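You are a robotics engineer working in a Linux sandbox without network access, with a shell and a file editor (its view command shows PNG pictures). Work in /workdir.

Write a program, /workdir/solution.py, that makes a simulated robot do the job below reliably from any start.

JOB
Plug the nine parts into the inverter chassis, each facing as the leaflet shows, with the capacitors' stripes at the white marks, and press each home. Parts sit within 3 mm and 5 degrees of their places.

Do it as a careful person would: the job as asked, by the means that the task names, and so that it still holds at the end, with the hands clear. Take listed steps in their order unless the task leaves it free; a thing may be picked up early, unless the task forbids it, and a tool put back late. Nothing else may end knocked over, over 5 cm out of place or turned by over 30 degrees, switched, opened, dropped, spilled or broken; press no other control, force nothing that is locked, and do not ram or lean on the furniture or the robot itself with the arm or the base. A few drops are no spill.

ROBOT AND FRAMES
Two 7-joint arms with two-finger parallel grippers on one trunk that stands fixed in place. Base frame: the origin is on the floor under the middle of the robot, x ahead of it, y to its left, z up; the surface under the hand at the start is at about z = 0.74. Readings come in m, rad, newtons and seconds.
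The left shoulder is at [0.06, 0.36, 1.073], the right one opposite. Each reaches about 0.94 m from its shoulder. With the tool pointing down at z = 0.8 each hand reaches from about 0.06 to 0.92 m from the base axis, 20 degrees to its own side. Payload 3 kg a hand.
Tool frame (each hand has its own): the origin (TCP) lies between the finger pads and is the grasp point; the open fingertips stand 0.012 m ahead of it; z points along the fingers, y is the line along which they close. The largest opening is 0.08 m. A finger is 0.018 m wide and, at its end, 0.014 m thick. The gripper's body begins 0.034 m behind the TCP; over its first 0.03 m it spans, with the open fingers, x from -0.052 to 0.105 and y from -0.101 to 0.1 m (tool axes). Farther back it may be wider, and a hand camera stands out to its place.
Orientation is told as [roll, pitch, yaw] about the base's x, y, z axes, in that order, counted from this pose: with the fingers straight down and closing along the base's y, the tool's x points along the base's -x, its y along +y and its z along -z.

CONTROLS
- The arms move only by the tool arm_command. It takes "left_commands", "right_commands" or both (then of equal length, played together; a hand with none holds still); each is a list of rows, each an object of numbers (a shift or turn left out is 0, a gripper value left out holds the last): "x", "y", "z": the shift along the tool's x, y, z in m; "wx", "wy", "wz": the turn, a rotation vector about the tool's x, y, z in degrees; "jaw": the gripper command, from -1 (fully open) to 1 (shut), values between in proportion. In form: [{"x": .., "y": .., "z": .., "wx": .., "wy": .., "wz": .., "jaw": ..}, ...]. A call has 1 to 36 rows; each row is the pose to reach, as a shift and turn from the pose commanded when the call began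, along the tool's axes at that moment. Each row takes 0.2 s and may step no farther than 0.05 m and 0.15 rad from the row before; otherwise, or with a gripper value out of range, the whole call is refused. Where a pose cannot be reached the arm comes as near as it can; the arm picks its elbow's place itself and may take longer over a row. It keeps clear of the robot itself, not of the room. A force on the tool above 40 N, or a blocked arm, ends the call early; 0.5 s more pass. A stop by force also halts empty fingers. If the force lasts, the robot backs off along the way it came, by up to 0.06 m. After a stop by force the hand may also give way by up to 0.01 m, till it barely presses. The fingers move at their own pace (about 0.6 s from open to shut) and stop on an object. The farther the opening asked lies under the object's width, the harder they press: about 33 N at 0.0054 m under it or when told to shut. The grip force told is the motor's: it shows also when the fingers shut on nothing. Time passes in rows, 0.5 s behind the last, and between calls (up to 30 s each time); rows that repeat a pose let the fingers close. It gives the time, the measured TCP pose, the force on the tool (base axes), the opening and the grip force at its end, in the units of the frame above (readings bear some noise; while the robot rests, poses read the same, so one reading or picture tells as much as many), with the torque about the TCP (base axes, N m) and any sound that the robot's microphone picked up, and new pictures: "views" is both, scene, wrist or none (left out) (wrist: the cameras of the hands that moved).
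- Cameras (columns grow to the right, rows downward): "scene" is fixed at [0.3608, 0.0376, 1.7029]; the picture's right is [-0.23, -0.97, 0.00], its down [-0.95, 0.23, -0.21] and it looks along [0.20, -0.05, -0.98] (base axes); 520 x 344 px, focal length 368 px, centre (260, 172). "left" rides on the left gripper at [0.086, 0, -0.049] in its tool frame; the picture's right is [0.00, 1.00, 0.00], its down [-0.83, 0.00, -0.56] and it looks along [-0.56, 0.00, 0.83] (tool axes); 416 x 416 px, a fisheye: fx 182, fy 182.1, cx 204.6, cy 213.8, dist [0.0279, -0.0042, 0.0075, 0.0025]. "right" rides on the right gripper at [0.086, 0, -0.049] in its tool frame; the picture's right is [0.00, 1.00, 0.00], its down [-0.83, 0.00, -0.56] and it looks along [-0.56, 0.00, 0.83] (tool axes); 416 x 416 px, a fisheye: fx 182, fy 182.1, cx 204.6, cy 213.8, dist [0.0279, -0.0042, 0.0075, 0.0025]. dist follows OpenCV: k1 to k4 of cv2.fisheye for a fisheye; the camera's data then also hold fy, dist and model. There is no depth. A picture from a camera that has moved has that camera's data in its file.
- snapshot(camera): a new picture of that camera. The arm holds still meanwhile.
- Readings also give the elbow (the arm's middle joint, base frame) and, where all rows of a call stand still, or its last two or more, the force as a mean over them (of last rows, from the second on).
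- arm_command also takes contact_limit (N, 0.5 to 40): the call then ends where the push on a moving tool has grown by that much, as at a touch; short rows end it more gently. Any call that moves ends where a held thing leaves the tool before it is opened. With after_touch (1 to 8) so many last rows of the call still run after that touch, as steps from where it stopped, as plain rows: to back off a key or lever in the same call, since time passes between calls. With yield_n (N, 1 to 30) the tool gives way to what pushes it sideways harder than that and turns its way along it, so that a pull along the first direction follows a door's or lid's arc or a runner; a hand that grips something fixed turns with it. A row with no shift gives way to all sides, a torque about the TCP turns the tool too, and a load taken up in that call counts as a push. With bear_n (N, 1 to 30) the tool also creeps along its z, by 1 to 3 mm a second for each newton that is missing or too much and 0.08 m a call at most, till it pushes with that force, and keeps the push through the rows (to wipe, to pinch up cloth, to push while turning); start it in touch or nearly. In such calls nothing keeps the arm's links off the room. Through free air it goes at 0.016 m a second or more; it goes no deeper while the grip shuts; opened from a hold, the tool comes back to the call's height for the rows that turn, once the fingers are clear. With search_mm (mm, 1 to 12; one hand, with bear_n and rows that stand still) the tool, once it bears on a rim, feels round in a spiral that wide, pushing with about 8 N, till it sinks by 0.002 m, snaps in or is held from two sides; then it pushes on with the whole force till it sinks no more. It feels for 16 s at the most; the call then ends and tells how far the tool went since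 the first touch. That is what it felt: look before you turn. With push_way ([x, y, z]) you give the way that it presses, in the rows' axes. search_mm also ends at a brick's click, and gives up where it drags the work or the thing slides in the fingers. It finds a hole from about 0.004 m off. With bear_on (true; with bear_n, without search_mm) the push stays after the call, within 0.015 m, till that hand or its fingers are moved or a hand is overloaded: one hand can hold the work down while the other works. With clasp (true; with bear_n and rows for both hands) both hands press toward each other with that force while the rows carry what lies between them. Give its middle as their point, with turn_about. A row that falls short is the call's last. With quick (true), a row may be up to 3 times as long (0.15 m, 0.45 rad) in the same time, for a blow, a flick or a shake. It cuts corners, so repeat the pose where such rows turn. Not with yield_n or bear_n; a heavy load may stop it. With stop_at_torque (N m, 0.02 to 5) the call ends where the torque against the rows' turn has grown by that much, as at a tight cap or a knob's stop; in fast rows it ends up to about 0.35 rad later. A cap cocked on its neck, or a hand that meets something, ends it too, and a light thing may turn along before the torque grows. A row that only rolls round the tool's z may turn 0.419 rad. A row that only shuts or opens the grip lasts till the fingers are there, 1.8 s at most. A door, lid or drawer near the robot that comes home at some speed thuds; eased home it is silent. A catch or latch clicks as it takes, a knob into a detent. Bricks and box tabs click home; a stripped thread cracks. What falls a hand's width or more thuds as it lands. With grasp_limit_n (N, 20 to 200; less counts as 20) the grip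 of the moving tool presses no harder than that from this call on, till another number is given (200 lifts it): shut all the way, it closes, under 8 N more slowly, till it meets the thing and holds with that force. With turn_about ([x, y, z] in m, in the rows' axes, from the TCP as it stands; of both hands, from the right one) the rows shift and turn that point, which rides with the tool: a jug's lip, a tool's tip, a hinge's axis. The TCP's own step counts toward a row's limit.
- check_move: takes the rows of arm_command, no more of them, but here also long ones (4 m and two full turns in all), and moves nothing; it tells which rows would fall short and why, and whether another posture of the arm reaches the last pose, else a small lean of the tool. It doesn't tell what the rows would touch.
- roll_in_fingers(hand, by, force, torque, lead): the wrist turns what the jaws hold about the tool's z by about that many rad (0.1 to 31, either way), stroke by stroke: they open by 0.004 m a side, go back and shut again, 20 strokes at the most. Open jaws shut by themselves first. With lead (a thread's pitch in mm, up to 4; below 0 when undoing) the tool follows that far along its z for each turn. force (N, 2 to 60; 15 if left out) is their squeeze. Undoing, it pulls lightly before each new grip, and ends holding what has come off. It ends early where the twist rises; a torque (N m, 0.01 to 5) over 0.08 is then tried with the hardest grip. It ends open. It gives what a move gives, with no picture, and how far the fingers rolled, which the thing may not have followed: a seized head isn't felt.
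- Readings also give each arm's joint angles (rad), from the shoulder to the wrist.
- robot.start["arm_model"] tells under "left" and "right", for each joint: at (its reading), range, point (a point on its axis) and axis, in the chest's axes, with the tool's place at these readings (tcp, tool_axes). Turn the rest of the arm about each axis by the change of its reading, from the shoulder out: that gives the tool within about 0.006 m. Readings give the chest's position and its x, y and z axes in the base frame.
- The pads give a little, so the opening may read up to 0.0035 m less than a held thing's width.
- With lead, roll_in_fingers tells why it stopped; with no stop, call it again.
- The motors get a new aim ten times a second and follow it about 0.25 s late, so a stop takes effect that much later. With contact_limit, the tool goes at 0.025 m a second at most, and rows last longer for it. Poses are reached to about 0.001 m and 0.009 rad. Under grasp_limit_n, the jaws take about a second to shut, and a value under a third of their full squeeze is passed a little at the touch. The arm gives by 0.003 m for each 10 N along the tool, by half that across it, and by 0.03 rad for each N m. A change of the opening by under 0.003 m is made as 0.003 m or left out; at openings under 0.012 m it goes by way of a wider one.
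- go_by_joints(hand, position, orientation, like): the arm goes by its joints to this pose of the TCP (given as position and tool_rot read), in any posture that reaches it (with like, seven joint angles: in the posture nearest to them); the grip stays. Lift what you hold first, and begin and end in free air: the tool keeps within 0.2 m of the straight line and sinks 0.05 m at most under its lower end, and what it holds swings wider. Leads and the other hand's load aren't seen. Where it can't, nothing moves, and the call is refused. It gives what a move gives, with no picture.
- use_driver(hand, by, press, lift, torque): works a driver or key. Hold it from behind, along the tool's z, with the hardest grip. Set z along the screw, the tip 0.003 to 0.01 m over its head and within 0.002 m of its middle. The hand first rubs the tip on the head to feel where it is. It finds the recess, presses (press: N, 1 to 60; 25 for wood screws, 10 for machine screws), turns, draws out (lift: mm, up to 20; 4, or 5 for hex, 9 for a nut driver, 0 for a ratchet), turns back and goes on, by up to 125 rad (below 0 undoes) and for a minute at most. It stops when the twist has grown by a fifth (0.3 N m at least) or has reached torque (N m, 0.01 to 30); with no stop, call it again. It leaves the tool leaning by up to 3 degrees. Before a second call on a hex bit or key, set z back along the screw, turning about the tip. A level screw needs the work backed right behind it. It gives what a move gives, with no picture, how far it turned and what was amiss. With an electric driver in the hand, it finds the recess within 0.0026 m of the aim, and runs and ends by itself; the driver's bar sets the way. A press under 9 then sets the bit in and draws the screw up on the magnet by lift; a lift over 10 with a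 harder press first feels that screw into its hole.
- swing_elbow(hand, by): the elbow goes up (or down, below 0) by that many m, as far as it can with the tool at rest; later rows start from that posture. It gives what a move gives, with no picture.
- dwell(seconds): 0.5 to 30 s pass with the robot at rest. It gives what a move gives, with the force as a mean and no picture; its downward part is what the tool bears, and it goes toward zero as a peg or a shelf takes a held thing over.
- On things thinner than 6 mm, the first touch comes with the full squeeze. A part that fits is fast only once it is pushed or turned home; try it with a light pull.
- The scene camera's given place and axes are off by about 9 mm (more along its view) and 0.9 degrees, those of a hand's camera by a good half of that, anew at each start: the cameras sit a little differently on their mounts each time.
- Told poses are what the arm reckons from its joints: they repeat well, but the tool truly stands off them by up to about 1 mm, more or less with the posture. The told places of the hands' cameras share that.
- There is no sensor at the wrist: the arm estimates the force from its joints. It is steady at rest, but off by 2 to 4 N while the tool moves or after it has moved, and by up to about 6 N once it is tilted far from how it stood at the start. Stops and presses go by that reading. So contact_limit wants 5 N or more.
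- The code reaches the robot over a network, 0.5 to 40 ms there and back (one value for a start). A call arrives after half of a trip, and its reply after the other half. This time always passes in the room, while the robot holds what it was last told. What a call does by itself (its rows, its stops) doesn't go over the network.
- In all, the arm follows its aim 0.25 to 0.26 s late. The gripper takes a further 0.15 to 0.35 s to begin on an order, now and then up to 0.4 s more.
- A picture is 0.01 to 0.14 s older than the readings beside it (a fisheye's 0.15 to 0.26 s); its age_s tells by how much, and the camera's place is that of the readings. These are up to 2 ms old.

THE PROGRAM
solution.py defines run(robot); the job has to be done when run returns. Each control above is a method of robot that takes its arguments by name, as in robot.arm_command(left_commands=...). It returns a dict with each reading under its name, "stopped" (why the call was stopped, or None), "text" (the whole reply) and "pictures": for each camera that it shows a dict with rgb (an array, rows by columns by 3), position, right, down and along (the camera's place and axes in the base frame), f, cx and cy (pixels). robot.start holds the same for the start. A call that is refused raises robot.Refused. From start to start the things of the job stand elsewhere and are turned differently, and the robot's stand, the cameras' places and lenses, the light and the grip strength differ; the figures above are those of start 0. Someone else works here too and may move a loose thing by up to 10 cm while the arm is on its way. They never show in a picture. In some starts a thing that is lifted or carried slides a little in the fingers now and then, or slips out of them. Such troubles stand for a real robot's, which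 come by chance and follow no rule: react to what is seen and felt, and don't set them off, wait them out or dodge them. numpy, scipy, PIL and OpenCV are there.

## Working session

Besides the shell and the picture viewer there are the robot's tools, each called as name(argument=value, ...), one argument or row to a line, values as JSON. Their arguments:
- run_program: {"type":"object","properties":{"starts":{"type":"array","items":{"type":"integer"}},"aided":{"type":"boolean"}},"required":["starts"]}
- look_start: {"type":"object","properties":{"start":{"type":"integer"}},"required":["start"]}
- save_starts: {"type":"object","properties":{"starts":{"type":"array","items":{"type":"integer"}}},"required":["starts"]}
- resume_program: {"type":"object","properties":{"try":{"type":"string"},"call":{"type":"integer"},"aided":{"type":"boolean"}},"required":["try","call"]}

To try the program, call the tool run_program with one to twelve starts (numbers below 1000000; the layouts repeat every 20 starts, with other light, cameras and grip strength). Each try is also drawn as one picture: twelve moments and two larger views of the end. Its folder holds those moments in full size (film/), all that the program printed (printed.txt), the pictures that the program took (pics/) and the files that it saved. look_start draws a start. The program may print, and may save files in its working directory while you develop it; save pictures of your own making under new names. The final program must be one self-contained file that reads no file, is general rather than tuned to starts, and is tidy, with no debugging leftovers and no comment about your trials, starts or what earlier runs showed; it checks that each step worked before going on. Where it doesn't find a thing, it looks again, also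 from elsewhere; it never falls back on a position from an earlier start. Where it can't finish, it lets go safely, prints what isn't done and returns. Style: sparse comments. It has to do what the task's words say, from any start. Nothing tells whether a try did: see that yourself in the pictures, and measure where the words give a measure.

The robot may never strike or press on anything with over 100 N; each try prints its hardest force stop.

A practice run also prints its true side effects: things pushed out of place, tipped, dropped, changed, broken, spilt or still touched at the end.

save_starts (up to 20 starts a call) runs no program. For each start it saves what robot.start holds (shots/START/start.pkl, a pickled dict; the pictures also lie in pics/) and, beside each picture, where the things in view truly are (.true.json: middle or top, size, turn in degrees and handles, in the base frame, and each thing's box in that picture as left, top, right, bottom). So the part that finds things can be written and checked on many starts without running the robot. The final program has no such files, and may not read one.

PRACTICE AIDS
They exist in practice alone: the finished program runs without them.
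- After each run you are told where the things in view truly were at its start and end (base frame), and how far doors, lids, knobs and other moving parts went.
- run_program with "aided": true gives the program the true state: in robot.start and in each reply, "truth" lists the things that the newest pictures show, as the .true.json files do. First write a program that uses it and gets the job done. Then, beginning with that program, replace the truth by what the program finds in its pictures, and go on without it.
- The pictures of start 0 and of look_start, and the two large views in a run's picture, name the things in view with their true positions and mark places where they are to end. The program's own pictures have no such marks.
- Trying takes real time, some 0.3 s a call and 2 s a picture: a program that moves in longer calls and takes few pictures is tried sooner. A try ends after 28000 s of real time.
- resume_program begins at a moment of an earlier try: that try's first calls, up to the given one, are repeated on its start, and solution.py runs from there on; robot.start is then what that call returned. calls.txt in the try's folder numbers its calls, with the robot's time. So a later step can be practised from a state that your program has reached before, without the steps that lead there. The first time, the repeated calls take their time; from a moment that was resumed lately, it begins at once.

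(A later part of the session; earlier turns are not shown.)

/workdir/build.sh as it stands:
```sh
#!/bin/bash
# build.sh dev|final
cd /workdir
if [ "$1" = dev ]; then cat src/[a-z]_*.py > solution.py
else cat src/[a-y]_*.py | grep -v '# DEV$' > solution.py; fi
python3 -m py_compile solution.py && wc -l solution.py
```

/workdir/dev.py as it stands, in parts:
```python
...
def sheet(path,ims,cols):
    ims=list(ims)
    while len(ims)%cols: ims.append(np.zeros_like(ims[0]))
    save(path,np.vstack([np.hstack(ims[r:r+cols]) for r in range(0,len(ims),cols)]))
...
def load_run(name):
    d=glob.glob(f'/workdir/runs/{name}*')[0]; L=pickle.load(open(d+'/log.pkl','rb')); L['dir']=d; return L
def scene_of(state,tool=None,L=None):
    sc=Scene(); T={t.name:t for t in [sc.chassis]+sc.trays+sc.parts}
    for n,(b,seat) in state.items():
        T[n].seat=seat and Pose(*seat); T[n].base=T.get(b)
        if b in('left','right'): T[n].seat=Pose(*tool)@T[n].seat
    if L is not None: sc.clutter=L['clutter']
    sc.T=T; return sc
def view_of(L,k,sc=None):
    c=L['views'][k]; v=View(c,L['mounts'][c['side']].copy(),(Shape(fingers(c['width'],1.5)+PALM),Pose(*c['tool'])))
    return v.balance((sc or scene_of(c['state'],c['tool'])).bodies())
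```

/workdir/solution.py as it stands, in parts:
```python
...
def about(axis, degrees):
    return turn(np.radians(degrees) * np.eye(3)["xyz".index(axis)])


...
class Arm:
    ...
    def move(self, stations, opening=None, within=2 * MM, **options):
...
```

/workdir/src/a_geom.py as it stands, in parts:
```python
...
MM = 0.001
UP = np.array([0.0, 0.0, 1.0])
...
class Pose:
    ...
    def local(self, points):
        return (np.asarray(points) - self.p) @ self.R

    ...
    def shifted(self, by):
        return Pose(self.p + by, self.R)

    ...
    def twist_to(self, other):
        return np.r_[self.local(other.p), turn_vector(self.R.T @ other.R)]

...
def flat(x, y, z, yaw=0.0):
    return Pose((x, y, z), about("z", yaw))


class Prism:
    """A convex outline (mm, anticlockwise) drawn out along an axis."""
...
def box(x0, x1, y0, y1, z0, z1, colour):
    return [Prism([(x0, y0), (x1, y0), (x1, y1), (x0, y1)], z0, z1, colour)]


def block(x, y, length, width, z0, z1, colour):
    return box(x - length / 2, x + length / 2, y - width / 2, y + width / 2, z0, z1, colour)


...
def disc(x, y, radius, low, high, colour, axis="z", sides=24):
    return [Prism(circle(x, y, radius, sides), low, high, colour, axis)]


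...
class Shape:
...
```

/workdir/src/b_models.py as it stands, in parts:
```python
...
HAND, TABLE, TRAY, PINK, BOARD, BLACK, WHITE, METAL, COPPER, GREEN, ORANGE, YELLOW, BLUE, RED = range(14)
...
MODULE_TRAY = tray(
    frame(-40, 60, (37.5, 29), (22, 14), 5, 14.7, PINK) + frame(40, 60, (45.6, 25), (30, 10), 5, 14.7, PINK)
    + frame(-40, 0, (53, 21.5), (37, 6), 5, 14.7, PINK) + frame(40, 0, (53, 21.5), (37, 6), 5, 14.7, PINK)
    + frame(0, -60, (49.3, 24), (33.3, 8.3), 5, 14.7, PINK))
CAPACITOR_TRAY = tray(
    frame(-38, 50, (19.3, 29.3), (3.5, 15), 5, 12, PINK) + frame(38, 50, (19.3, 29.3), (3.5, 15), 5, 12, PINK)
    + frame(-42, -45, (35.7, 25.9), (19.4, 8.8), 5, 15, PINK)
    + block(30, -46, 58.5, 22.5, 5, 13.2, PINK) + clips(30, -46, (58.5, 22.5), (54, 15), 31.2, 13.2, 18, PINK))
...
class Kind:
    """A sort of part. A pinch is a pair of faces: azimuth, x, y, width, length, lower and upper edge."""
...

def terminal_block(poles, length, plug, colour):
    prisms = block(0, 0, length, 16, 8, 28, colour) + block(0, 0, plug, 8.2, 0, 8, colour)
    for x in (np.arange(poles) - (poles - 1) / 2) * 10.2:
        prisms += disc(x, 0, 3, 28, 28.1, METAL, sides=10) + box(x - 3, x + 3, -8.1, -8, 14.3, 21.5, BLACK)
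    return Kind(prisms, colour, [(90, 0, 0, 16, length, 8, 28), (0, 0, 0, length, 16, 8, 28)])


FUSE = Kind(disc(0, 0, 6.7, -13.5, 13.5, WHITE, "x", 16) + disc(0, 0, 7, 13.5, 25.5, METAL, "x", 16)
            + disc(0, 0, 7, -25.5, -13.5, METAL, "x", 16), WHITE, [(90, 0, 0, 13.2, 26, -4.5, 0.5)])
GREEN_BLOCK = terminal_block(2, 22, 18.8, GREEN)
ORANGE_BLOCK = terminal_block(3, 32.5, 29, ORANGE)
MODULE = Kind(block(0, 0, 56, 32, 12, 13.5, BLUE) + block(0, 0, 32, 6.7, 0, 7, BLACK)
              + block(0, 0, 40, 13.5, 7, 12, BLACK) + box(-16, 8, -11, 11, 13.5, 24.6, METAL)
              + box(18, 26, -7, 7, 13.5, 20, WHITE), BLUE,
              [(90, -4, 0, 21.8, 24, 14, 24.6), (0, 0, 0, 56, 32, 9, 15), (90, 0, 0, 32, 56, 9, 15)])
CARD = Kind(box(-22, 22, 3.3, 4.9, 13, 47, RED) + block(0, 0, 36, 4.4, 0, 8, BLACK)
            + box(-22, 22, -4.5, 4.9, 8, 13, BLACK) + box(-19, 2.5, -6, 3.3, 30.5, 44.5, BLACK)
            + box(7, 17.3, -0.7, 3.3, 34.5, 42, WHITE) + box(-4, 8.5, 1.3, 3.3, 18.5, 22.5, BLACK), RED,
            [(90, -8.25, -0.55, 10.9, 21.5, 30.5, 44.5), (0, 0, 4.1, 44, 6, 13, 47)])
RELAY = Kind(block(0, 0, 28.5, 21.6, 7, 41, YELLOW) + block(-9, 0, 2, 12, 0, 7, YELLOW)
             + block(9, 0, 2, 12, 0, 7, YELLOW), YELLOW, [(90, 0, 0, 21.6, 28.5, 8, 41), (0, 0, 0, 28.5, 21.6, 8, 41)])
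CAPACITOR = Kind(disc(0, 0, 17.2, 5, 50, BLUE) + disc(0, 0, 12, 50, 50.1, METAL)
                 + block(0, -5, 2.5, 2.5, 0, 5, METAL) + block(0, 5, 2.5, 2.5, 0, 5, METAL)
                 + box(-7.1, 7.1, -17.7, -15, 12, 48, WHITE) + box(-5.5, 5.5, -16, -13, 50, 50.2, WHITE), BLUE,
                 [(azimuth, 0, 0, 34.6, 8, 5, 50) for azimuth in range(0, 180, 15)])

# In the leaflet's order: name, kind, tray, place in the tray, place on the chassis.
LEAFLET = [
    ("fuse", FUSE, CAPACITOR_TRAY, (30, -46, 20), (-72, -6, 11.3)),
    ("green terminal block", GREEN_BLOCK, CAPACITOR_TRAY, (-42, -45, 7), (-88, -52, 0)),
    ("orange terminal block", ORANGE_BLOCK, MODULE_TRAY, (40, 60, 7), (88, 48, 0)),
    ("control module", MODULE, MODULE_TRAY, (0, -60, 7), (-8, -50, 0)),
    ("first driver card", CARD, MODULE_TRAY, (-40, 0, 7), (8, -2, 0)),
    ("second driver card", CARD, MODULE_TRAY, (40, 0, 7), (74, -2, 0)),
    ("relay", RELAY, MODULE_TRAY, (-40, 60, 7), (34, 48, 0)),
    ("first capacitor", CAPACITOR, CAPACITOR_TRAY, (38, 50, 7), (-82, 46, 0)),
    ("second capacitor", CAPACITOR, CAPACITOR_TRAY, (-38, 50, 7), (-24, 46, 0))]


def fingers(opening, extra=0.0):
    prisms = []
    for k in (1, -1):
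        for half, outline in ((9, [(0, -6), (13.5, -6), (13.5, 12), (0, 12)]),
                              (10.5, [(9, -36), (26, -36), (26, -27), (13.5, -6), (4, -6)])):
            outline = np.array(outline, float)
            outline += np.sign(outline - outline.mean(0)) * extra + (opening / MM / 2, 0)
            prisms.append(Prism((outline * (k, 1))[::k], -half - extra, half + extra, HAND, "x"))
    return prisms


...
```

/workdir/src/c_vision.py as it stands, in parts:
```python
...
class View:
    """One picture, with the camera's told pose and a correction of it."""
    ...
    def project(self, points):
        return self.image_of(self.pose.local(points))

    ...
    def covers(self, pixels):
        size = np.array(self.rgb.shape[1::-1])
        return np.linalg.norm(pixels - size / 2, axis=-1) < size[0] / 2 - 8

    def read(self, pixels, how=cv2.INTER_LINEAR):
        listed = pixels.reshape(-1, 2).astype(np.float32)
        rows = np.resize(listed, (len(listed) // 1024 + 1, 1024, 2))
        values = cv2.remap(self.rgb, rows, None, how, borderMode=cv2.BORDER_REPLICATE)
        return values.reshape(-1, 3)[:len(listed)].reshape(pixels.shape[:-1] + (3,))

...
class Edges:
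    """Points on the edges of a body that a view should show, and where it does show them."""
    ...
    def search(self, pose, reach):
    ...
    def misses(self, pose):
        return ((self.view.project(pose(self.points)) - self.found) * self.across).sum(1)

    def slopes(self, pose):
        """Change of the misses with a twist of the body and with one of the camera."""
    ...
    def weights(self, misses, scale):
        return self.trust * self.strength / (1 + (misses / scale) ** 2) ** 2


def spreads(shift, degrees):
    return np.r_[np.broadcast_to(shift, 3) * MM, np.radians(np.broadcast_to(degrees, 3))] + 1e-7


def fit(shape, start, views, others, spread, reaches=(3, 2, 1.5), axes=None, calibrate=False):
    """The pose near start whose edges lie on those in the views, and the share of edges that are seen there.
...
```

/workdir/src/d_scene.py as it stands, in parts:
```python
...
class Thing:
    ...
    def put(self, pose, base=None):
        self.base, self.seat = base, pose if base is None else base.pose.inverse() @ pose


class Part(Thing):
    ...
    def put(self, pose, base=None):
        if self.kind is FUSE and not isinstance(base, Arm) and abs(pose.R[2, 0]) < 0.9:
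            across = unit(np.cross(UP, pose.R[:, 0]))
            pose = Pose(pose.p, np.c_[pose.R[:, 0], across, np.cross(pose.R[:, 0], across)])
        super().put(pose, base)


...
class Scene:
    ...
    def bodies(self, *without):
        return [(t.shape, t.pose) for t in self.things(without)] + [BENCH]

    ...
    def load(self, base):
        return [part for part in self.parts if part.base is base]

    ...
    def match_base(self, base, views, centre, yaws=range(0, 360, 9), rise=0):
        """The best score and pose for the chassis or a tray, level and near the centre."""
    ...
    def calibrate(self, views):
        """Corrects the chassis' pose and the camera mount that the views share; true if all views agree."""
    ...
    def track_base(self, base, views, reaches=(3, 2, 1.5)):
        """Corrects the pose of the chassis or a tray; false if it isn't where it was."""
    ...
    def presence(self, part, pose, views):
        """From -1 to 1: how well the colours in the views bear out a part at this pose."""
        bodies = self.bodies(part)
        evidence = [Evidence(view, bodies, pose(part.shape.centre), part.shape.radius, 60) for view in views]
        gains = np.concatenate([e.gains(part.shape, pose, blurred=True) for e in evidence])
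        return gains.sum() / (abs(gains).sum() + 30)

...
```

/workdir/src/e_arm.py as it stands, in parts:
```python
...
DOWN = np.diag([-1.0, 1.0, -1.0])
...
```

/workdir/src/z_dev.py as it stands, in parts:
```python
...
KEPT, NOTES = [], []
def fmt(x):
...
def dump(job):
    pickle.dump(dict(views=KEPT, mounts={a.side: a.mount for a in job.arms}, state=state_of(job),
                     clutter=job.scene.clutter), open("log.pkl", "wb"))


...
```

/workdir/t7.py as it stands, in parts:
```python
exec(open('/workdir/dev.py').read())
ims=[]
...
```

View /workdir/v/a.png

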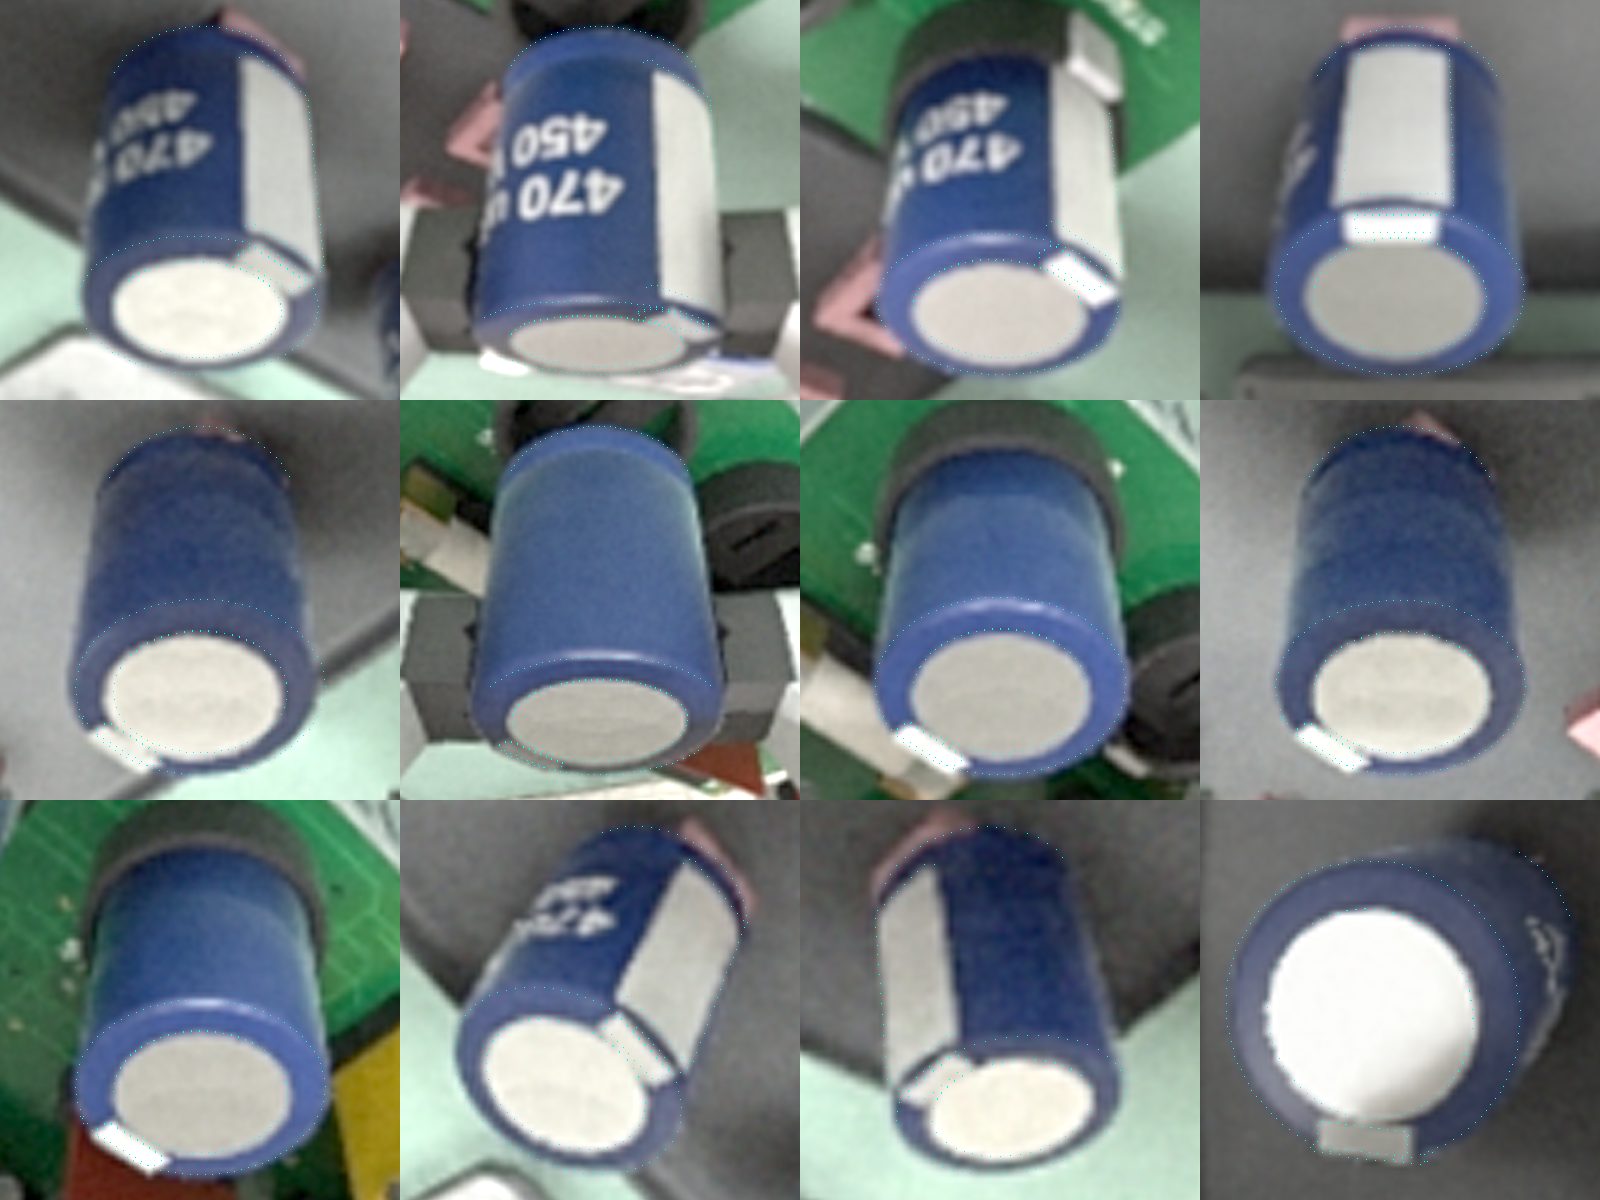

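```bash
cd /workdir && cat > obs.py <<'E'
# collects (kind name, view, pose, others, where) for parts in nests/sockets from logged runs
exec(open('/workdir/dev.py').read())
OBS=[]
for r in sys.argv[1:]:
    L=load_run(r)
    for side,ks in(('left',range(2,7)),('right',range(7,12))):
        sc=scene_of(L['views'][2]['state'],L['views'][2]['tool']); mount=np.zeros(6); views=[view_of(L,k,sc) for k in ks]
        for v in views: v.mount=mount
        sc.chassis.put(sc.match_base(sc.chassis,views[1:4:2],sc.chassis.pose.p)[1]); sc.calibrate(views); L['mounts'][side]=mount
    for k in range(12,len(L['views'])):
        c=L['views'][max(k,min(21,len(L['views'])-1))]; sc=scene_of(c['state'],c['tool']); v=view_of(L,k,sc); ok={}
        for p in sc.parts:
            if not p.known or p.base is None or c['state'][p.name][0] in('left','right'): continue
            if np.linalg.norm(v.pose.p-p.centre)>0.2 or not v.covers(v.project(p.pose(p.shape.corners))).all(): continue
            if p.base not in ok: ok[p.base]=sc.track_base(p.base,[v],(4,3,2,1.5)) and float(NOTES[-1].split('[')[0].split()[-1])>0.55
            if not ok[p.base]: continue
            p.seat=p.nest if p.base is p.holder else p.socket
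            if sc.presence(p,p.pose,[v])<0.2: continue
            OBS.append((p.name,r,k,p.base is sc.chassis,{n:(getattr(t.base,'name',None),t.seat and (t.seat.p,t.seat.R)) for n,t in sc.T.items()}))
    pickle.dump(L,open(L['dir']+'/log.pkl','wb'))
pickle.dump(OBS,open('obs.pkl','wb')); print(len(OBS))
E
cat > dims2.py <<'E'
exec(open('/workdir/dev.py').read())
OBS=pickle.load(open('obs.pkl','rb')); LS={}
def band(r,half,z0,z1,colour):
    a=np.radians(np.linspace(-half,half,5)-90); return [Prism(np.c_[r*np.cos(a),r*np.sin(a)],z0,z1,colour)]
def tb(poles,colour):
    def f(length,w,z0,z1,plug,pw,pitch,r,hw,h0,h1):
        prisms = block(0, 0, length, w, z0, z1, colour) + block(0, 0, plug, pw, 0, z0, colour)
        for x in (np.arange(poles) - (poles - 1) / 2) * pitch:
            prisms += disc(x, 0, r, z1, z1+.1, METAL, sides=10) + box(x - hw, x + hw, -w/2-.1, -w/2, h0, h1, BLACK)
        return prisms
    return f
M={'capacitor':(lambda r,z1,r2,z2,half,s0,s1,mw,m0,m1:disc(0,0,r,5,z1,BLUE)+disc(0,0,r2,z1,z2,METAL)+band(r+.25,half,s0,s1,WHITE)+box(-mw,mw,m0,m1,z1,z2+.1,WHITE),[17.2,50,12,50.1,24,12,48,5.5,-16.5,-12.3]),
'card':(lambda x,y0,y1,z0,z1,hx,hy0,hy1,hz,a0,a1,a2,a3,a4,b0,b1,b2,b3,b4,c0,c1,c2,c3,c4:box(-x,x,y0,y1,z0,z1,RED)+block(0,0,36,4.4,0,hz,BLACK)+box(-hx,hx,hy0,hy1,hz,z0,BLACK)+box(a0,a1,a2,y0,a3,a4,BLACK)+box(b0,b1,b2,y0,b3,b4,WHITE)+box(c0,c1,c2,y0,c3,c4,BLACK),[22,3.3,4.9,13,47,22,-4.5,4.9,8,-19,2.5,-6,30.5,44.5,7,17.3,-.7,34.5,42,-4,8.5,1.3,18.5,22.5]),
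'fuse':(lambda r,x,r2,x2:disc(0,0,r,-x,x,WHITE,'x',16)+disc(0,0,r2,x,x2,METAL,'x',16)+disc(0,0,r2,-x2,-x,METAL,'x',16),[6.7,13.5,7,25.5]),
'green':(tb(2,GREEN),[22,16,8,28,18.8,8.2,10.2,3,3,14.3,21.5]),'orange':(tb(3,ORANGE),[32.5,16,8,28,29,8.2,10.2,3,3,14.3,21.5]),
'module':(lambda l,w,z0,z1,a0,a1,a2,a3,b0,b1,b2,b3:block(0,0,l,w,z0,z1,BLUE)+block(0,0,32,6.7,0,7,BLACK)+block(0,0,40,13.5,7,z0,BLACK)+box(a0,a1,-a2,a2,z1,a3,METAL)+box(b0,b1,-b2,b2,z1,b3,WHITE),[56,32,12,13.5,-16,8,11,24.6,18,26,7,20]),
'relay':(lambda l,w,z0,z1:block(0,0,l,w,z0,z1,YELLOW),[28.5,21.6,7,41])}
for name in sys.argv[1:]:
    build,q0=M[name]; q0=np.array(q0,float); q=q0.copy(); obs=[]
    for n,r,k,sock,state in OBS:
        if name in n:
            L=LS.setdefault(r,None) or load_run(r); LS[r]=L
            sc=scene_of(state); p=sc.T[n]
            for t in sc.parts:
                if t.base is None and t is not p and L['views'][k]['state'][t.name][0] in('left','right'): t.seat=Pose(*L['views'][k]['tool'])@t.seat if False else t.seat
            start=p.pose.shifted(UP*MM*(0.4 if sock else -0.3))
            obs.append([view_of(L,k,sc),start,sc.bodies(p),spreads((.5,.5,.3),(.4,.4,(2.5 if name=='capacitor' else 1) if sock else .4)),sock,start])
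    obs=obs[::max(1,len(obs)//50)]
    for it in range(4):
        sh=Shape(build(*q)); dE=[(Shape(build(*(q+d*.01))).ends-sh.ends)/.01 for d in np.eye(len(q))]
        H=np.eye(len(q))/1.0**2; g=-(q-q0)/1.0**2; sup=[]
        for o in obs:
            v,start,others,spread,sock,_=o
            pose,s=fit(sh,start,[v],others,spread,(3,2,1.5)); o[5]=pose; sup.append(s)
            e=Edges(v,sh,pose,others,2)
            if len(e.points)<10 or s<.35: continue
            e.search(pose,2); m=e.misses(pose); Jp=e.slopes(pose)[0]; w=e.weights(m,1.0)/1.2**2
            Jq=np.stack([(((d[e.edge,0]*(1-e.share[:,None])+d[e.edge,1]*e.share[:,None]))*Jp[:,:3]).sum(1) for d in dE],1)
            A=np.c_[Jp,e.lighter]; P=np.diag(np.r_[spread,.25]**-2); st=np.r_[start.twist_to(pose),0]
            Haa=A.T@(A*w[:,None])+P; Haq=A.T@(Jq*w[:,None]); ga=-A.T@(w*m)-P@st
            H+=Jq.T@(Jq*w[:,None])-Haq.T@np.linalg.solve(Haa,Haq); g+=-Jq.T@(w*m)-Haq.T@np.linalg.solve(Haa,ga)
        q+=np.linalg.solve(H,g)
    names=build.__code__.co_varnames[:len(q)]; sd=np.sqrt(np.diag(np.linalg.inv(H)))
    print(name,len(obs),'support %.2f'%np.median(sup),' '.join('%s=%.1f(%+.1f~%.1f)'%(n,a,a-b,c) for n,a,b,c in zip(names,q,q0,sd)))
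    for sock in(False,True):
        tw=np.array([o[1].twist_to(o[5]) for o in obs if o[4]==sock])
        if len(tw): print('   socket' if sock else '   nest',len(tw),fmt(np.median(tw,0)),'sd',fmt(tw.std(0)))
E
export OMP_NUM_THREADS=1 OPENBLAS_NUM_THREADS=1; python3 obs.py 010 011_start21 011_start23 011_start24 011_start31 && (python3 dims2.py capacitor fuse green relay > o1.txt & python3 dims2.py card orange module > o2.txt; wait; cat o1.txt o2.txt)
```

```text
489
capacitor 83 support 0.87 r=17.3(+0.1~0.0) z1=50.1(+0.1~0.1) r2=12.1(+0.1~0.0) z2=50.5(+0.4~0.1) half=24.4(+0.4~0.2) s0=12.4(+0.4~0.2) s1=48.1(+0.1~0.2) mw=5.6(+0.1~0.1) m0=-16.4(+0.1~0.1) m1=-12.5(-0.2~0.1)
   nest 62 [0.1 0.0 -0.0 | -0.05 0.05 0.00] sd [0.4 0.4 0.1 | 0.21 0.17 0.11]
   socket 21 [-0.1 -0.1 0.1 | 0.06 -0.02 0.17] sd [0.2 0.1 0.1 | 0.13 0.14 1.97]
fuse 90 support 0.84 r=7.0(+0.3~0.0) x=13.8(+0.3~0.0) r2=7.0(-0.0~0.0) x2=25.5(+0.0~0.1)
   nest 27 [-0.1 -0.2 0.0 | -0.00 -0.02 0.00] sd [0.2 0.3 0.1 | 0.01 0.11 0.11]
   socket 63 [-0.0 -0.0 0.0 | 0.00 -0.00 -0.01] sd [0.2 0.1 0.1 | 0.00 0.06 0.22]
green 33 support 0.79 length=22.0(+0.0~0.1) w=15.6(-0.4~0.1) z0=8.1(+0.1~1.0) z1=28.6(+0.6~0.1) plug=18.8(+0.0~1.0) pw=8.2(+0.0~1.0) pitch=10.2(+0.0~0.1) r=3.2(+0.2~0.0) hw=3.1(+0.1~0.3) h0=13.5(-0.8~0.4) h1=21.4(-0.1~0.3)
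   socket 33 [0.1 -0.1 -0.0 | 0.02 0.05 0.02] sd [0.2 0.2 0.1 | 0.07 0.10 0.24]
relay 58 support 0.90 l=28.3(-0.2~0.1) w=21.3(-0.3~0.1) z0=7.7(+0.7~0.2) z1=40.9(-0.1~0.1)
   nest 39 [-0.1 0.0 -0.1 | 0.02 -0.07 0.01] sd [0.3 0.2 0.2 | 0.11 0.16 0.08]
   socket 19 [0.2 -0.4 0.1 | 0.34 0.13 -0.08] sd [0.2 0.5 0.2 | 0.31 0.11 0.30]
card 64 support 0.76 x=21.7(-0.3~0.1) y0=3.2(-0.1~0.1) y1=5.0(+0.1~0.1) z0=13.6(+0.6~0.1) z1=47.5(+0.5~0.1) hx=21.9(-0.1~0.1) hy0=-4.9(-0.4~0.1) hy1=4.9(-0.0~0.1) hz=7.7(-0.3~0.2) a0=-18.8(+0.2~0.1) a1=2.8(+0.3~0.1) a2=-6.0(+0.0~0.1) a3=31.9(+1.4~0.1) a4=45.3(+0.8~0.1) b0=6.6(-0.4~0.1) b1=17.5(+0.2~0.1) b2=-0.8(-0.1~0.1) b3=34.9(+0.4~0.2) b4=42.5(+0.5~0.1) c0=-3.7(+0.3~0.9) c1=8.8(+0.3~0.2) c2=2.1(+0.8~0.3) c3=19.2(+0.7~0.4) c4=22.5(+0.0~0.3)
   nest 34 [0.0 0.1 -0.0 | -0.04 -0.01 0.01] sd [0.2 0.2 0.1 | 0.11 0.14 0.11]
   socket 30 [0.1 -0.1 0.1 | 0.09 -0.01 0.16] sd [0.2 0.3 0.1 | 0.32 0.12 0.42]
orange 57 support 0.83 length=32.2(-0.3~0.1) w=15.6(-0.4~0.1) z0=8.8(+0.8~0.2) z1=28.7(+0.7~0.1) plug=29.0(+0.0~1.0) pw=8.2(+0.0~1.0) pitch=10.2(+0.0~0.0) r=3.2(+0.2~0.0) hw=3.0(-0.0~0.1) h0=13.1(-1.2~0.2) h1=21.3(-0.2~0.1)
   nest 13 [0.0 0.0 -0.0 | 0.01 -0.01 -0.03] sd [0.2 0.2 0.1 | 0.08 0.06 0.08]
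   socket 44 [0.2 -0.0 0.0 | -0.10 0.07 0.03] sd [0.2 0.2 0.1 | 0.13 0.11 0.42]
module 40 support 0.78 l=56.0(+0.0~0.1) w=32.0(+0.0~0.1) z0=13.1(+1.1~0.2) z1=14.8(+1.3~0.1) a0=-16.8(-0.8~0.1) a1=8.6(+0.6~0.1) a2=10.7(-0.3~0.0) a3=25.3(+0.7~0.1) b0=17.9(-0.1~0.1) b1=25.8(-0.2~0.1) b2=6.9(-0.1~0.1) b3=20.7(+0.7~0.1)
   nest 3 [-0.3 -0.1 -0.1 | -0.05 0.08 -0.03] sd [0.4 0.1 0.1 | 0.07 0.10 0.11]
   socket 37 [-0.1 0.0 -0.0 | -0.01 -0.05 -0.31] sd [0.3 0.2 0.2 | 0.12 0.37 0.35]
```

```bash
cd /workdir && python3 - <<'E'
p='src/b_models.py'; s=open(p).read()
a=s.index("def terminal_block"); b=s.index("def fingers")
s=s[:a]+'''def terminal_block(poles, length, plug, colour):
    prisms = block(0, 0, length, 15.7, 8.3, 28.3, colour) + block(0, 0, plug, 8.2, 0, 8.3, colour)
    for x in (np.arange(poles) - (poles - 1) / 2) * 10.2:
        prisms += disc(x, 0, 3.2, 28.3, 28.4, METAL, sides=10) + box(x - 3, x + 3, -7.95, -7.85, 13, 21, BLACK)
    return Kind(prisms, colour, [(90, 0, 0, 16, length, 8, 28), (0, 0, 0, length, 16, 8, 28)])


def stripe(radius, half_angle, z0, z1):
    a = np.radians(np.linspace(-half_angle, half_angle, 5) - 90)
    return [Prism(radius * np.c_[np.cos(a), np.sin(a)], z0, z1, WHITE)]


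FUSE = Kind(disc(0, 0, 7, -13.8, 13.8, WHITE, "x", 16) + disc(0, 0, 7, 13.8, 25.5, METAL, "x", 16)
            + disc(0, 0, 7, -25.5, -13.8, METAL, "x", 16), WHITE, [(90, 0, 0, 13.2, 26, -4.5, 0.5)])
GREEN_BLOCK = terminal_block(2, 22, 18.8, GREEN)
ORANGE_BLOCK = terminal_block(3, 32.2, 29, ORANGE)
MODULE = Kind(block(0, 0, 56, 32, 12.7, 14.4, BLUE) + block(0, 0, 32, 6.7, 0, 7, BLACK)
              + block(0, 0, 40, 13.5, 7, 12.7, BLACK) + box(-16.8, 8.6, -10.7, 10.7, 14.4, 25, METAL)
              + box(17.9, 25.8, -6.9, 6.9, 14.4, 20.4, WHITE), BLUE,
              [(90, -4, 0, 21.8, 25, 14.5, 25), (0, 0, 0, 56, 32, 10, 16), (90, 0, 0, 32, 56, 10, 16)])
CARD = Kind(box(-21.8, 21.8, 3.3, 4.9, 13.3, 47.2, RED) + block(0, 0, 36, 4.4, 0, 7.4, BLACK)
            + block(0, 0, 43.8, 9.8, 7.4, 13.3, BLACK) + box(-18.8, 2.8, -6, 3.3, 31.6, 45, BLACK)
            + box(6.6, 17.5, -0.8, 3.3, 34.6, 42.2, WHITE) + box(-3.7, 8.8, 2, 3.3, 18.9, 22.2, BLACK), RED,
            [(90, -8, -0.55, 10.9, 21.6, 31.6, 45), (0, 0, 4.1, 44, 6, 13, 47)])
RELAY = Kind(block(0, 0, 28.4, 21.4, 7.4, 40.7, YELLOW) + block(-9, 0, 2, 12, 0, 7.4, YELLOW)
             + block(9, 0, 2, 12, 0, 7.4, YELLOW), YELLOW,
             [(90, 0, 0, 21.6, 28.5, 8, 41), (0, 0, 0, 28.5, 21.6, 8, 41)])
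CAPACITOR = Kind(disc(0, 0, 17.3, 5, 49.8, BLUE) + disc(0, 0, 12.1, 49.8, 50.2, METAL)
                 + block(0, -5, 2.5, 2.5, 0, 5, METAL) + block(0, 5, 2.5, 2.5, 0, 5, METAL)
                 + stripe(17.55, 24.4, 12.1, 47.8) + box(-5.6, 5.6, -16.4, -12.5, 49.8, 50.3, WHITE), BLUE,
                 [(azimuth, 0, 0, 34.6, 8, 5, 50) for azimuth in range(0, 180, 15)])

# In the leaflet's order: name, kind, tray, place in the tray, place on the chassis.
LEAFLET = [
    ("fuse", FUSE, CAPACITOR_TRAY, (30, -46, 19.7), (-72, -6, 11.7)),
    ("green terminal block", GREEN_BLOCK, CAPACITOR_TRAY, (-42, -45, 7), (-88, -52, 0.7)),
    ("orange terminal block", ORANGE_BLOCK, MODULE_TRAY, (40, 60, 7), (88, 48, 0.7)),
    ("control module", MODULE, MODULE_TRAY, (0, -60, 7), (-8, -50, 0.7)),
    ("first driver card", CARD, MODULE_TRAY, (-40, 0, 7), (8, -2, 0.7)),
    ("second driver card", CARD, MODULE_TRAY, (40, 0, 7), (74, -2, 0.7)),
    ("relay", RELAY, MODULE_TRAY, (-40, 60, 7), (34, 48, 0.7)),
    ("first capacitor", CAPACITOR, CAPACITOR_TRAY, (38, 50, 7), (-82, 46, 0.7)),
    ("second capacitor", CAPACITOR, CAPACITOR_TRAY, (-38, 50, 7), (-24, 46, 0.7))]


'''+s[b:]
open(p,'w').write(s)
E
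cat > t8.py <<'E'
exec(open('/workdir/dev.py').read())
OBS=pickle.load(open('obs.pkl','rb')); LS={}; errs=[]
for n,r,k,sock,state in OBS:
    if 'capac' in n and not sock:
        L=LS.get(r) or load_run(r); LS[r]=L
        sc=scene_of(state); p=sc.T[n]; p.seat=p.nest; v=view_of(L,k,sc)
        d=p.pose.local(v.pose.p)
        out=[]
        for y0 in(0,6):
            pose,s=fit(p.shape,p.pose@flat(0,0,0,y0),[v],sc.bodies(p),spreads((1.5,1.5,.4),(.5,.5,8)),(4,3,2,1.5),np.eye(3)); out.append(np.degrees(p.pose.twist_to(pose)[5]))
        errs.append((np.degrees(np.arctan2(d[0],-d[1])),np.linalg.norm(d)*1000,*out))
errs=np.array(sorted(errs)); print(np.round(errs[::2],1).tolist())
L=load_run('011_start23')
for k in range(56,len(L['views'])): c=L['views'][k]; print(k,c['side'],np.round(c['tool'][0],3),round(Pose(R=c['tool'][1]@DOWN).yaw),np.round(c['joints'],2))
E
OMP_NUM_THREADS=1 python3 t8.py; tail -8 runs/011_start23/notes.txt | cut -c1-200; tail -8 runs/011_start23/calls.txt | cut -c1-300
```

```text
[[-157.0, 120.9, 0.3, 0.4], [-148.9, 162.3, 0.1, 0.1], [-137.1, 167.3, 0.0, 0.2], [-134.9, 164.0, 0.1, 0.5], [-124.3, 166.1, 0.1, 0.3], [-104.8, 173.0, 0.7, 1.8], [-102.8, 145.7, -0.2, -0.1], [-94.9, 144.3, 0.5, 0.8], [-47.4, 169.8, 0.2, 0.3], [-45.8, 173.0, 0.8, 0.9], [-44.1, 203.0, 0.8, 0.9], [-42.6, 216.8, 1.2, 1.3], [-32.8, 187.0, 0.2, 0.3], [-14.0, 186.7, 0.1, 0.2], [-8.9, 182.2, 0.1, 0.1], [-6.3, 192.5, 0.1, 0.2], [-2.7, 135.4, -0.2, -0.2], [1.5, 182.5, 0.0, 0.1], [8.7, 210.4, 0.1, 0.1], [30.2, 192.7, -0.4, -0.3], [30.6, 177.0, -0.7, -0.7], [38.1, 191.2, -0.7, -0.7], [42.7, 158.1, -1.0, -1.0], [44.7, 201.4, -0.6, -0.5], [54.4, 213.5, -0.8, -0.6], [59.8, 167.7, -1.2, -1.2], [62.7, 203.2, -1.0, -0.4], [128.1, 214.1, -0.2, 0.8], [128.8, 219.2, 0.2, 0.6], [131.5, 156.8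, -0.0, 0.0], [167.6, 156.4, 0.8, 2.0]]
56 left [0.78  0.375 0.819] -159 [-0.34  0.9   0.41  1.44 -0.42  0.89 -2.57]
57 left [0.286 0.674 0.975] -106 [-1.01 -0.35  0.07  2.71  0.03  0.78 -2.82]
58 left [0.288 0.674 0.98 ] 9 [-1.32 -0.38  0.39  2.7   0.19  0.81 -0.93]
59 left [0.287 0.674 0.912] 124 [-1.73 -0.26  0.84  2.75  0.34  0.6   0.97]
60 left [0.281 0.598 0.891] 117 [-1.5  -0.4   0.82  2.93  0.57  0.56  0.83]
61 left [0.28  0.599 0.928] 2 [-1.11 -0.45  0.34  2.93  0.24  0.65 -0.95]
62 left [0.28  0.598 0.898] -113 [-0.75 -0.34 -0.1   2.96 -0.06  0.51 -2.75]
63 left [0.281 0.598 0.92 ] -113 [-0.76 -0.41 -0.07  2.94 -0.05  0.61 -2.76]
64 left [0.28  0.598 0.928] 2 [-1.1  -0.46  0.33  2.94  0.23  0.65 -0.95]
65 left [0.281 0.598 0.92 ] 117 [-1.47 -0.52  0.77  2.92  0.58  0.7   0.82]
  31.4 v62 TROUBLE green terminal block no way to take it and bring it on
  31.6 v65 seeds first driver card [[0.234, 0.198, 0.7715], [0.23, 0.118, 0.7715], [0.226, 0.622, 0.8331]]
  32.3 v65 match first driver card [(255, 114, 79), (214, 126, 92), (190, 131, 9), (196, 149, 79), (134, -86, 98), (133, -28, 160), (79, 165, 117), (75, -144, 170)]
  32.9 v65 match first driver card [(154, 171, 83), (128, 131, 90), (135, 140, 87), (110, 13, 101), (44, -161, 104), (190, 139, 88), (117, -145, 82), (98, -41, 77)]
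  33.7 v65 match first driver card [(0, -30, 101), (173, 64, 28), (164, 178, 66), (175, 103, 36), (204, 125, 32), (195, -163, 69), (175, -6, 111), (193, 30, 106)]
  33.8 v65 miss [287.0 27.3 31.4 | 0.00 0.00 61.39]
  33.8 v65 miss [283.9 23.9 32.4 | 0.24 -0.42 60.59]
  33.8 v65 miss [281.4 20.6 32.4 | 0.24 -0.42 59.73]
143 320.9 s snapshot
144 326.1 s arm_command
145 326.1 s snapshot
146 331.2 s arm_command
147 331.2 s snapshot
148 335.3 s arm_command
149 336.0 s arm_command
150 336.7 s arm_command
```

```bash
cd /workdir && cat src/[a-f]_*.py > solution.py && cat >> solution.py <<'E'


import pickle
def note(*a): print(*a)
def run(robot):
    L, R = Arm(robot, "left"), Arm(robot, "right")
    out = []
    def shot(tag):
        r = robot.snapshot(camera="right")["pictures"]["right"]; s = robot.snapshot(camera="scene")["pictures"]["scene"]
        out.append(dict(tag=tag, right=r, scene=s, left=(L.pose.p, L.pose.R), rtool=(R.pose.p, R.pose.R), width=L.width))
    def go(arm, pose, opening=None):
        try:
            arm.move([pose], opening, 6 * MM)
        except Trouble as t:
            print(t, arm.pose.p)
    go(R, Pose((0.5, -0.25, 1.05), DOWN))
    go(L, Pose((0.5, 0.12, 1.1), DOWN))
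    # left hand points at the right one
    for spin in (0, 90):
        go(L, Pose((0.5, 0.06, 1.1), about("x", -85) @ about("z", spin) @ DOWN), 0.03)
        go(R, Pose((0.5, -0.10, 1.0), about("x", 60) @ about("z", -90) @ DOWN), 0.08)
        shot(f"front{spin}")
    go(R, Pose((0.5, -0.2, 1.0), about("x", 60) @ about("z", -90) @ DOWN))
    for spin in (90, 0, -90):
        go(L, Pose((0.5, 0.1, 1.05), about("z", spin) @ DOWN), 0.03)
        go(R, Pose((0.5, -0.10, 1.0), about("x", 60) @ about("z", -90) @ DOWN))
        shot(f"side{spin}")
        go(R, Pose((0.5, -0.16, 1.0), about("x", 60) @ about("z", -90) @ DOWN))
    pickle.dump(out, open("hand.pkl", "wb"))
E
python3 -m py_compile solution.py
```

```text
(no output)
```

run_program(
  starts=[13],
)

```text
start 13: the program ran to its end; ended at 37 s after 26 calls; force stops 0; side effects: none; picture: runs/012_start13/film.png
truly, at the start (base frame, m): inverter chassis middle [0.599, 0.025, 0.768], turned 24.0 degrees; link capacitor middle [0.64, 0.318, 0.772], turned -90.0 degrees; link capacitor middle [0.64, 0.242, 0.772], turned -90.0 degrees; green terminal block middle [0.593, 0.407, 0.754], turned 128.0 degrees; cartridge fuse middle [0.544, 0.25, 0.76], turned -90.0 degrees; yellow relay middle [0.65, -0.16, 0.767], turned -90.0 degrees; orange terminal block middle [0.65, -0.24, 0.761], turned -90.0 degrees; driver card middle [0.589, -0.16, 0.77], turned -90.0 degrees; driver card middle [0.589, -0.24, 0.77], turned -90.0 degrees; control module middle [0.54, -0.14, 0.757], turned -112.0 degrees; module tray middle [0.59, -0.2, 0.747], turned -90.0 degrees; capacitor tray middle [0.59, 0.28, 0.749], turned -90.0 degrees; yellow banana plug middle [0.772, -0.216, 0.751], turned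 -90.0 degrees; yellow banana plug middle [0.772, -0.256, 0.751], turned -90.0 degrees; blue banana plug middle [0.772, -0.292, 0.751], turned -90.0 degrees; blue banana plug middle [0.772, -0.332, 0.751], turned -90.0 degrees
truly, at the end (base frame, m): inverter chassis middle [0.599, 0.025, 0.768], turned 24.0 degrees; link capacitor middle [0.64, 0.318, 0.772], turned -90.0 degrees; link capacitor middle [0.64, 0.242, 0.772], turned -90.0 degrees; green terminal block middle [0.593, 0.407, 0.754], turned 128.0 degrees; cartridge fuse middle [0.544, 0.25, 0.76], turned -90.0 degrees; yellow relay middle [0.65, -0.16, 0.767], turned -90.0 degrees; orange terminal block middle [0.65, -0.24, 0.761], turned -90.0 degrees; driver card middle [0.589, -0.16, 0.77], turned -90.0 degrees; driver card middle [0.589, -0.24, 0.77], turned -90.0 degrees; control module middle [0.54, -0.14, 0.757], turned -112.0 degrees; module tray middle [0.59, -0.2, 0.747], turned -90.0 degrees; capacitor tray middle [0.59, 0.28, 0.749], turned -90.0 degrees; yellow banana plug middle [0.772, -0.216, 0.751], turned -90.0 degrees; yellow banana plug middle [0.772, -0.256, 0.751], turned -90.0 degrees; blue banana plug middle [0.772, -0.292, 0.751], turned -90.0 degrees; blue banana plug middle [0.772, -0.332, 0.751], turned -90.0 degrees
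```

```bash
cd /workdir && ./build.sh dev && cat > t9.py <<'E'
exec(open('/workdir/dev.py').read())
H=pickle.load(open('runs/012_start13/hand.pkl','rb'))
mount=load_run('010')['mounts']['right']
ims=[]
def ortho(h,axes,level,lims,s=2.2):
    v=View(h['right'],mount,None); T=Pose(*h['left'])
    (a0,a1),(b0,b1)=lims
    A,B=np.meshgrid(np.arange(a0,a1,1/s),np.arange(b0,b1,1/s)); P=np.zeros(A.shape+(3,)); P[...,axes[0]]=A;P[...,axes[1]]=B;P[...,3-sum(axes)]=level
    im=np.uint8(np.clip(255*(v.read(v.project(T(P*MM)),cv2.INTER_CUBIC).clip(0)/255)**.7,0,255)).copy()
    for a in range(-200,200,20):
        x=int((a-a0)*s); y=int((a-b0)*s)
        if 0<x<im.shape[1]: im[::4,x]=(255,0,0); cv2.putText(im,str(a),(x-10,12),0,.35,(255,255,0))
        if 0<y<im.shape[0]: im[y,::4]=(255,0,0); cv2.putText(im,str(a),(0,y),0,.35,(255,255,0))
    print(h['tag'],np.round(T.local(v.pose.p)*1000)); return im
ims=[ortho(H[0],(0,1),-50,((-110,130),(-120,120))),ortho(H[1],(0,1),-50,((-110,130),(-120,120)))]
for h in H[2:]:
    c=Pose(*h['left']).local(View(h['right'],mount,None).pose.p)
    ims.append(ortho(h,(0,2),0,((-110,130),(-210,30))) if abs(c[1])>abs(c[0]) else ortho(h,(1,2),0,((-120,120),(-210,30))))
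sheet('v/a.png',ims,3)
E
python3 t9.py
```

```text
1458 solution.py
front0 [  1. -15. 164.]
front90 [ 16.   0. 164.]
side90 [205.  -0. -51.]
side0 [  -0. -205.  -51.]
side-90 [-204.   -0.  -51.]
```

View /workdir/v/a.png

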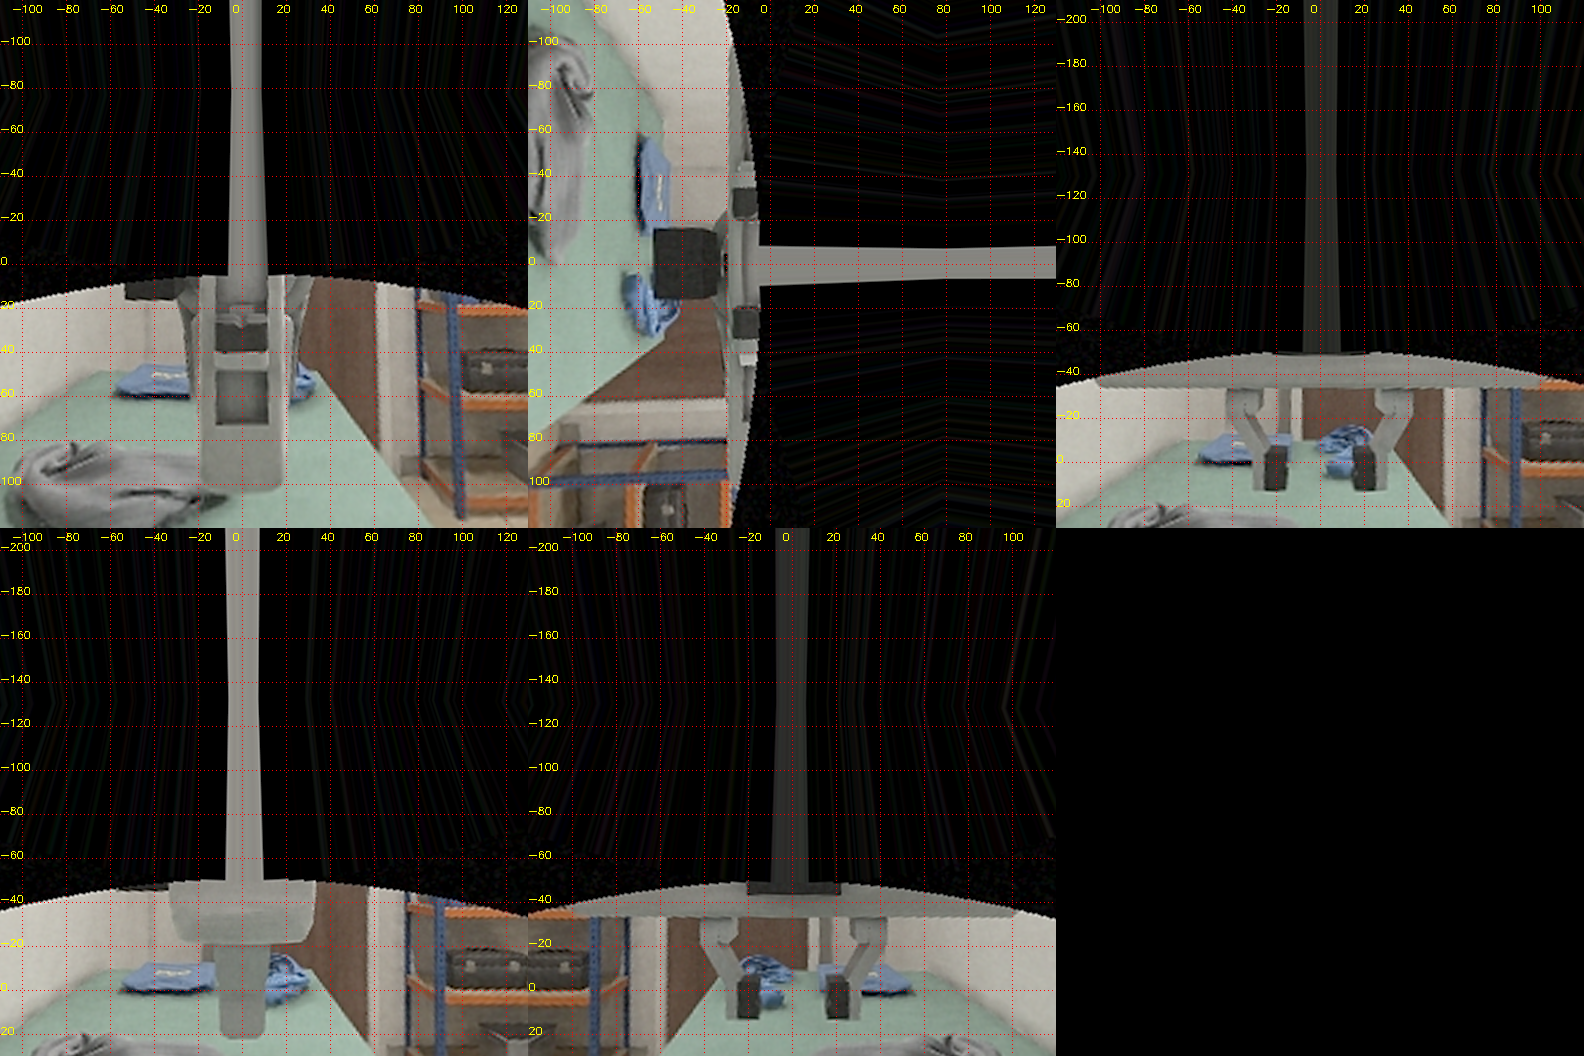

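```bash
cd /workdir && cat src/[a-f]_*.py > solution.py && cat >> solution.py <<'E'


import pickle
def note(*a): print(*a)
def run(robot):
    L, R = Arm(robot, "left"), Arm(robot, "right")
    out = []
    def shot(tag):
        r = robot.snapshot(camera="right")["pictures"]["right"]
        out.append(dict(tag=tag, right=r, left=(L.pose.p, L.pose.R), rtool=(R.pose.p, R.pose.R), width=L.width))
    def go(arm, pose, opening=None):
        try:
            arm.move([pose], opening, 6 * MM)
        except Trouble as t:
            print(t, arm.pose.p)
    look = about("x", 56) @ about("z", 90) @ DOWN
    go(R, Pose((0.5, -0.25, 1.1), about("z", 90) @ DOWN))
    go(L, Pose((0.5, 0.15, 1.1), DOWN))
    go(R, Pose((0.5, -0.15, 1.15), look), 0.08)
    for spin in (0, 90):
        go(L, Pose((0.5, 0.06, 1.1), about("x", -85) @ about("z", spin) @ DOWN), 0.03)
        shot(f"front{spin}")
    go(R, Pose((0.5, -0.2, 1.15), look))
    for spin in (90, 0, -90):
        go(L, Pose((0.5, 0.1, 1.05), about("z", spin) @ DOWN), 0.03)
        shot(f"side{spin}")
    pickle.dump(out, open("hand.pkl", "wb"))
E
python3 -m py_compile solution.py
```

```text
(no output)
```

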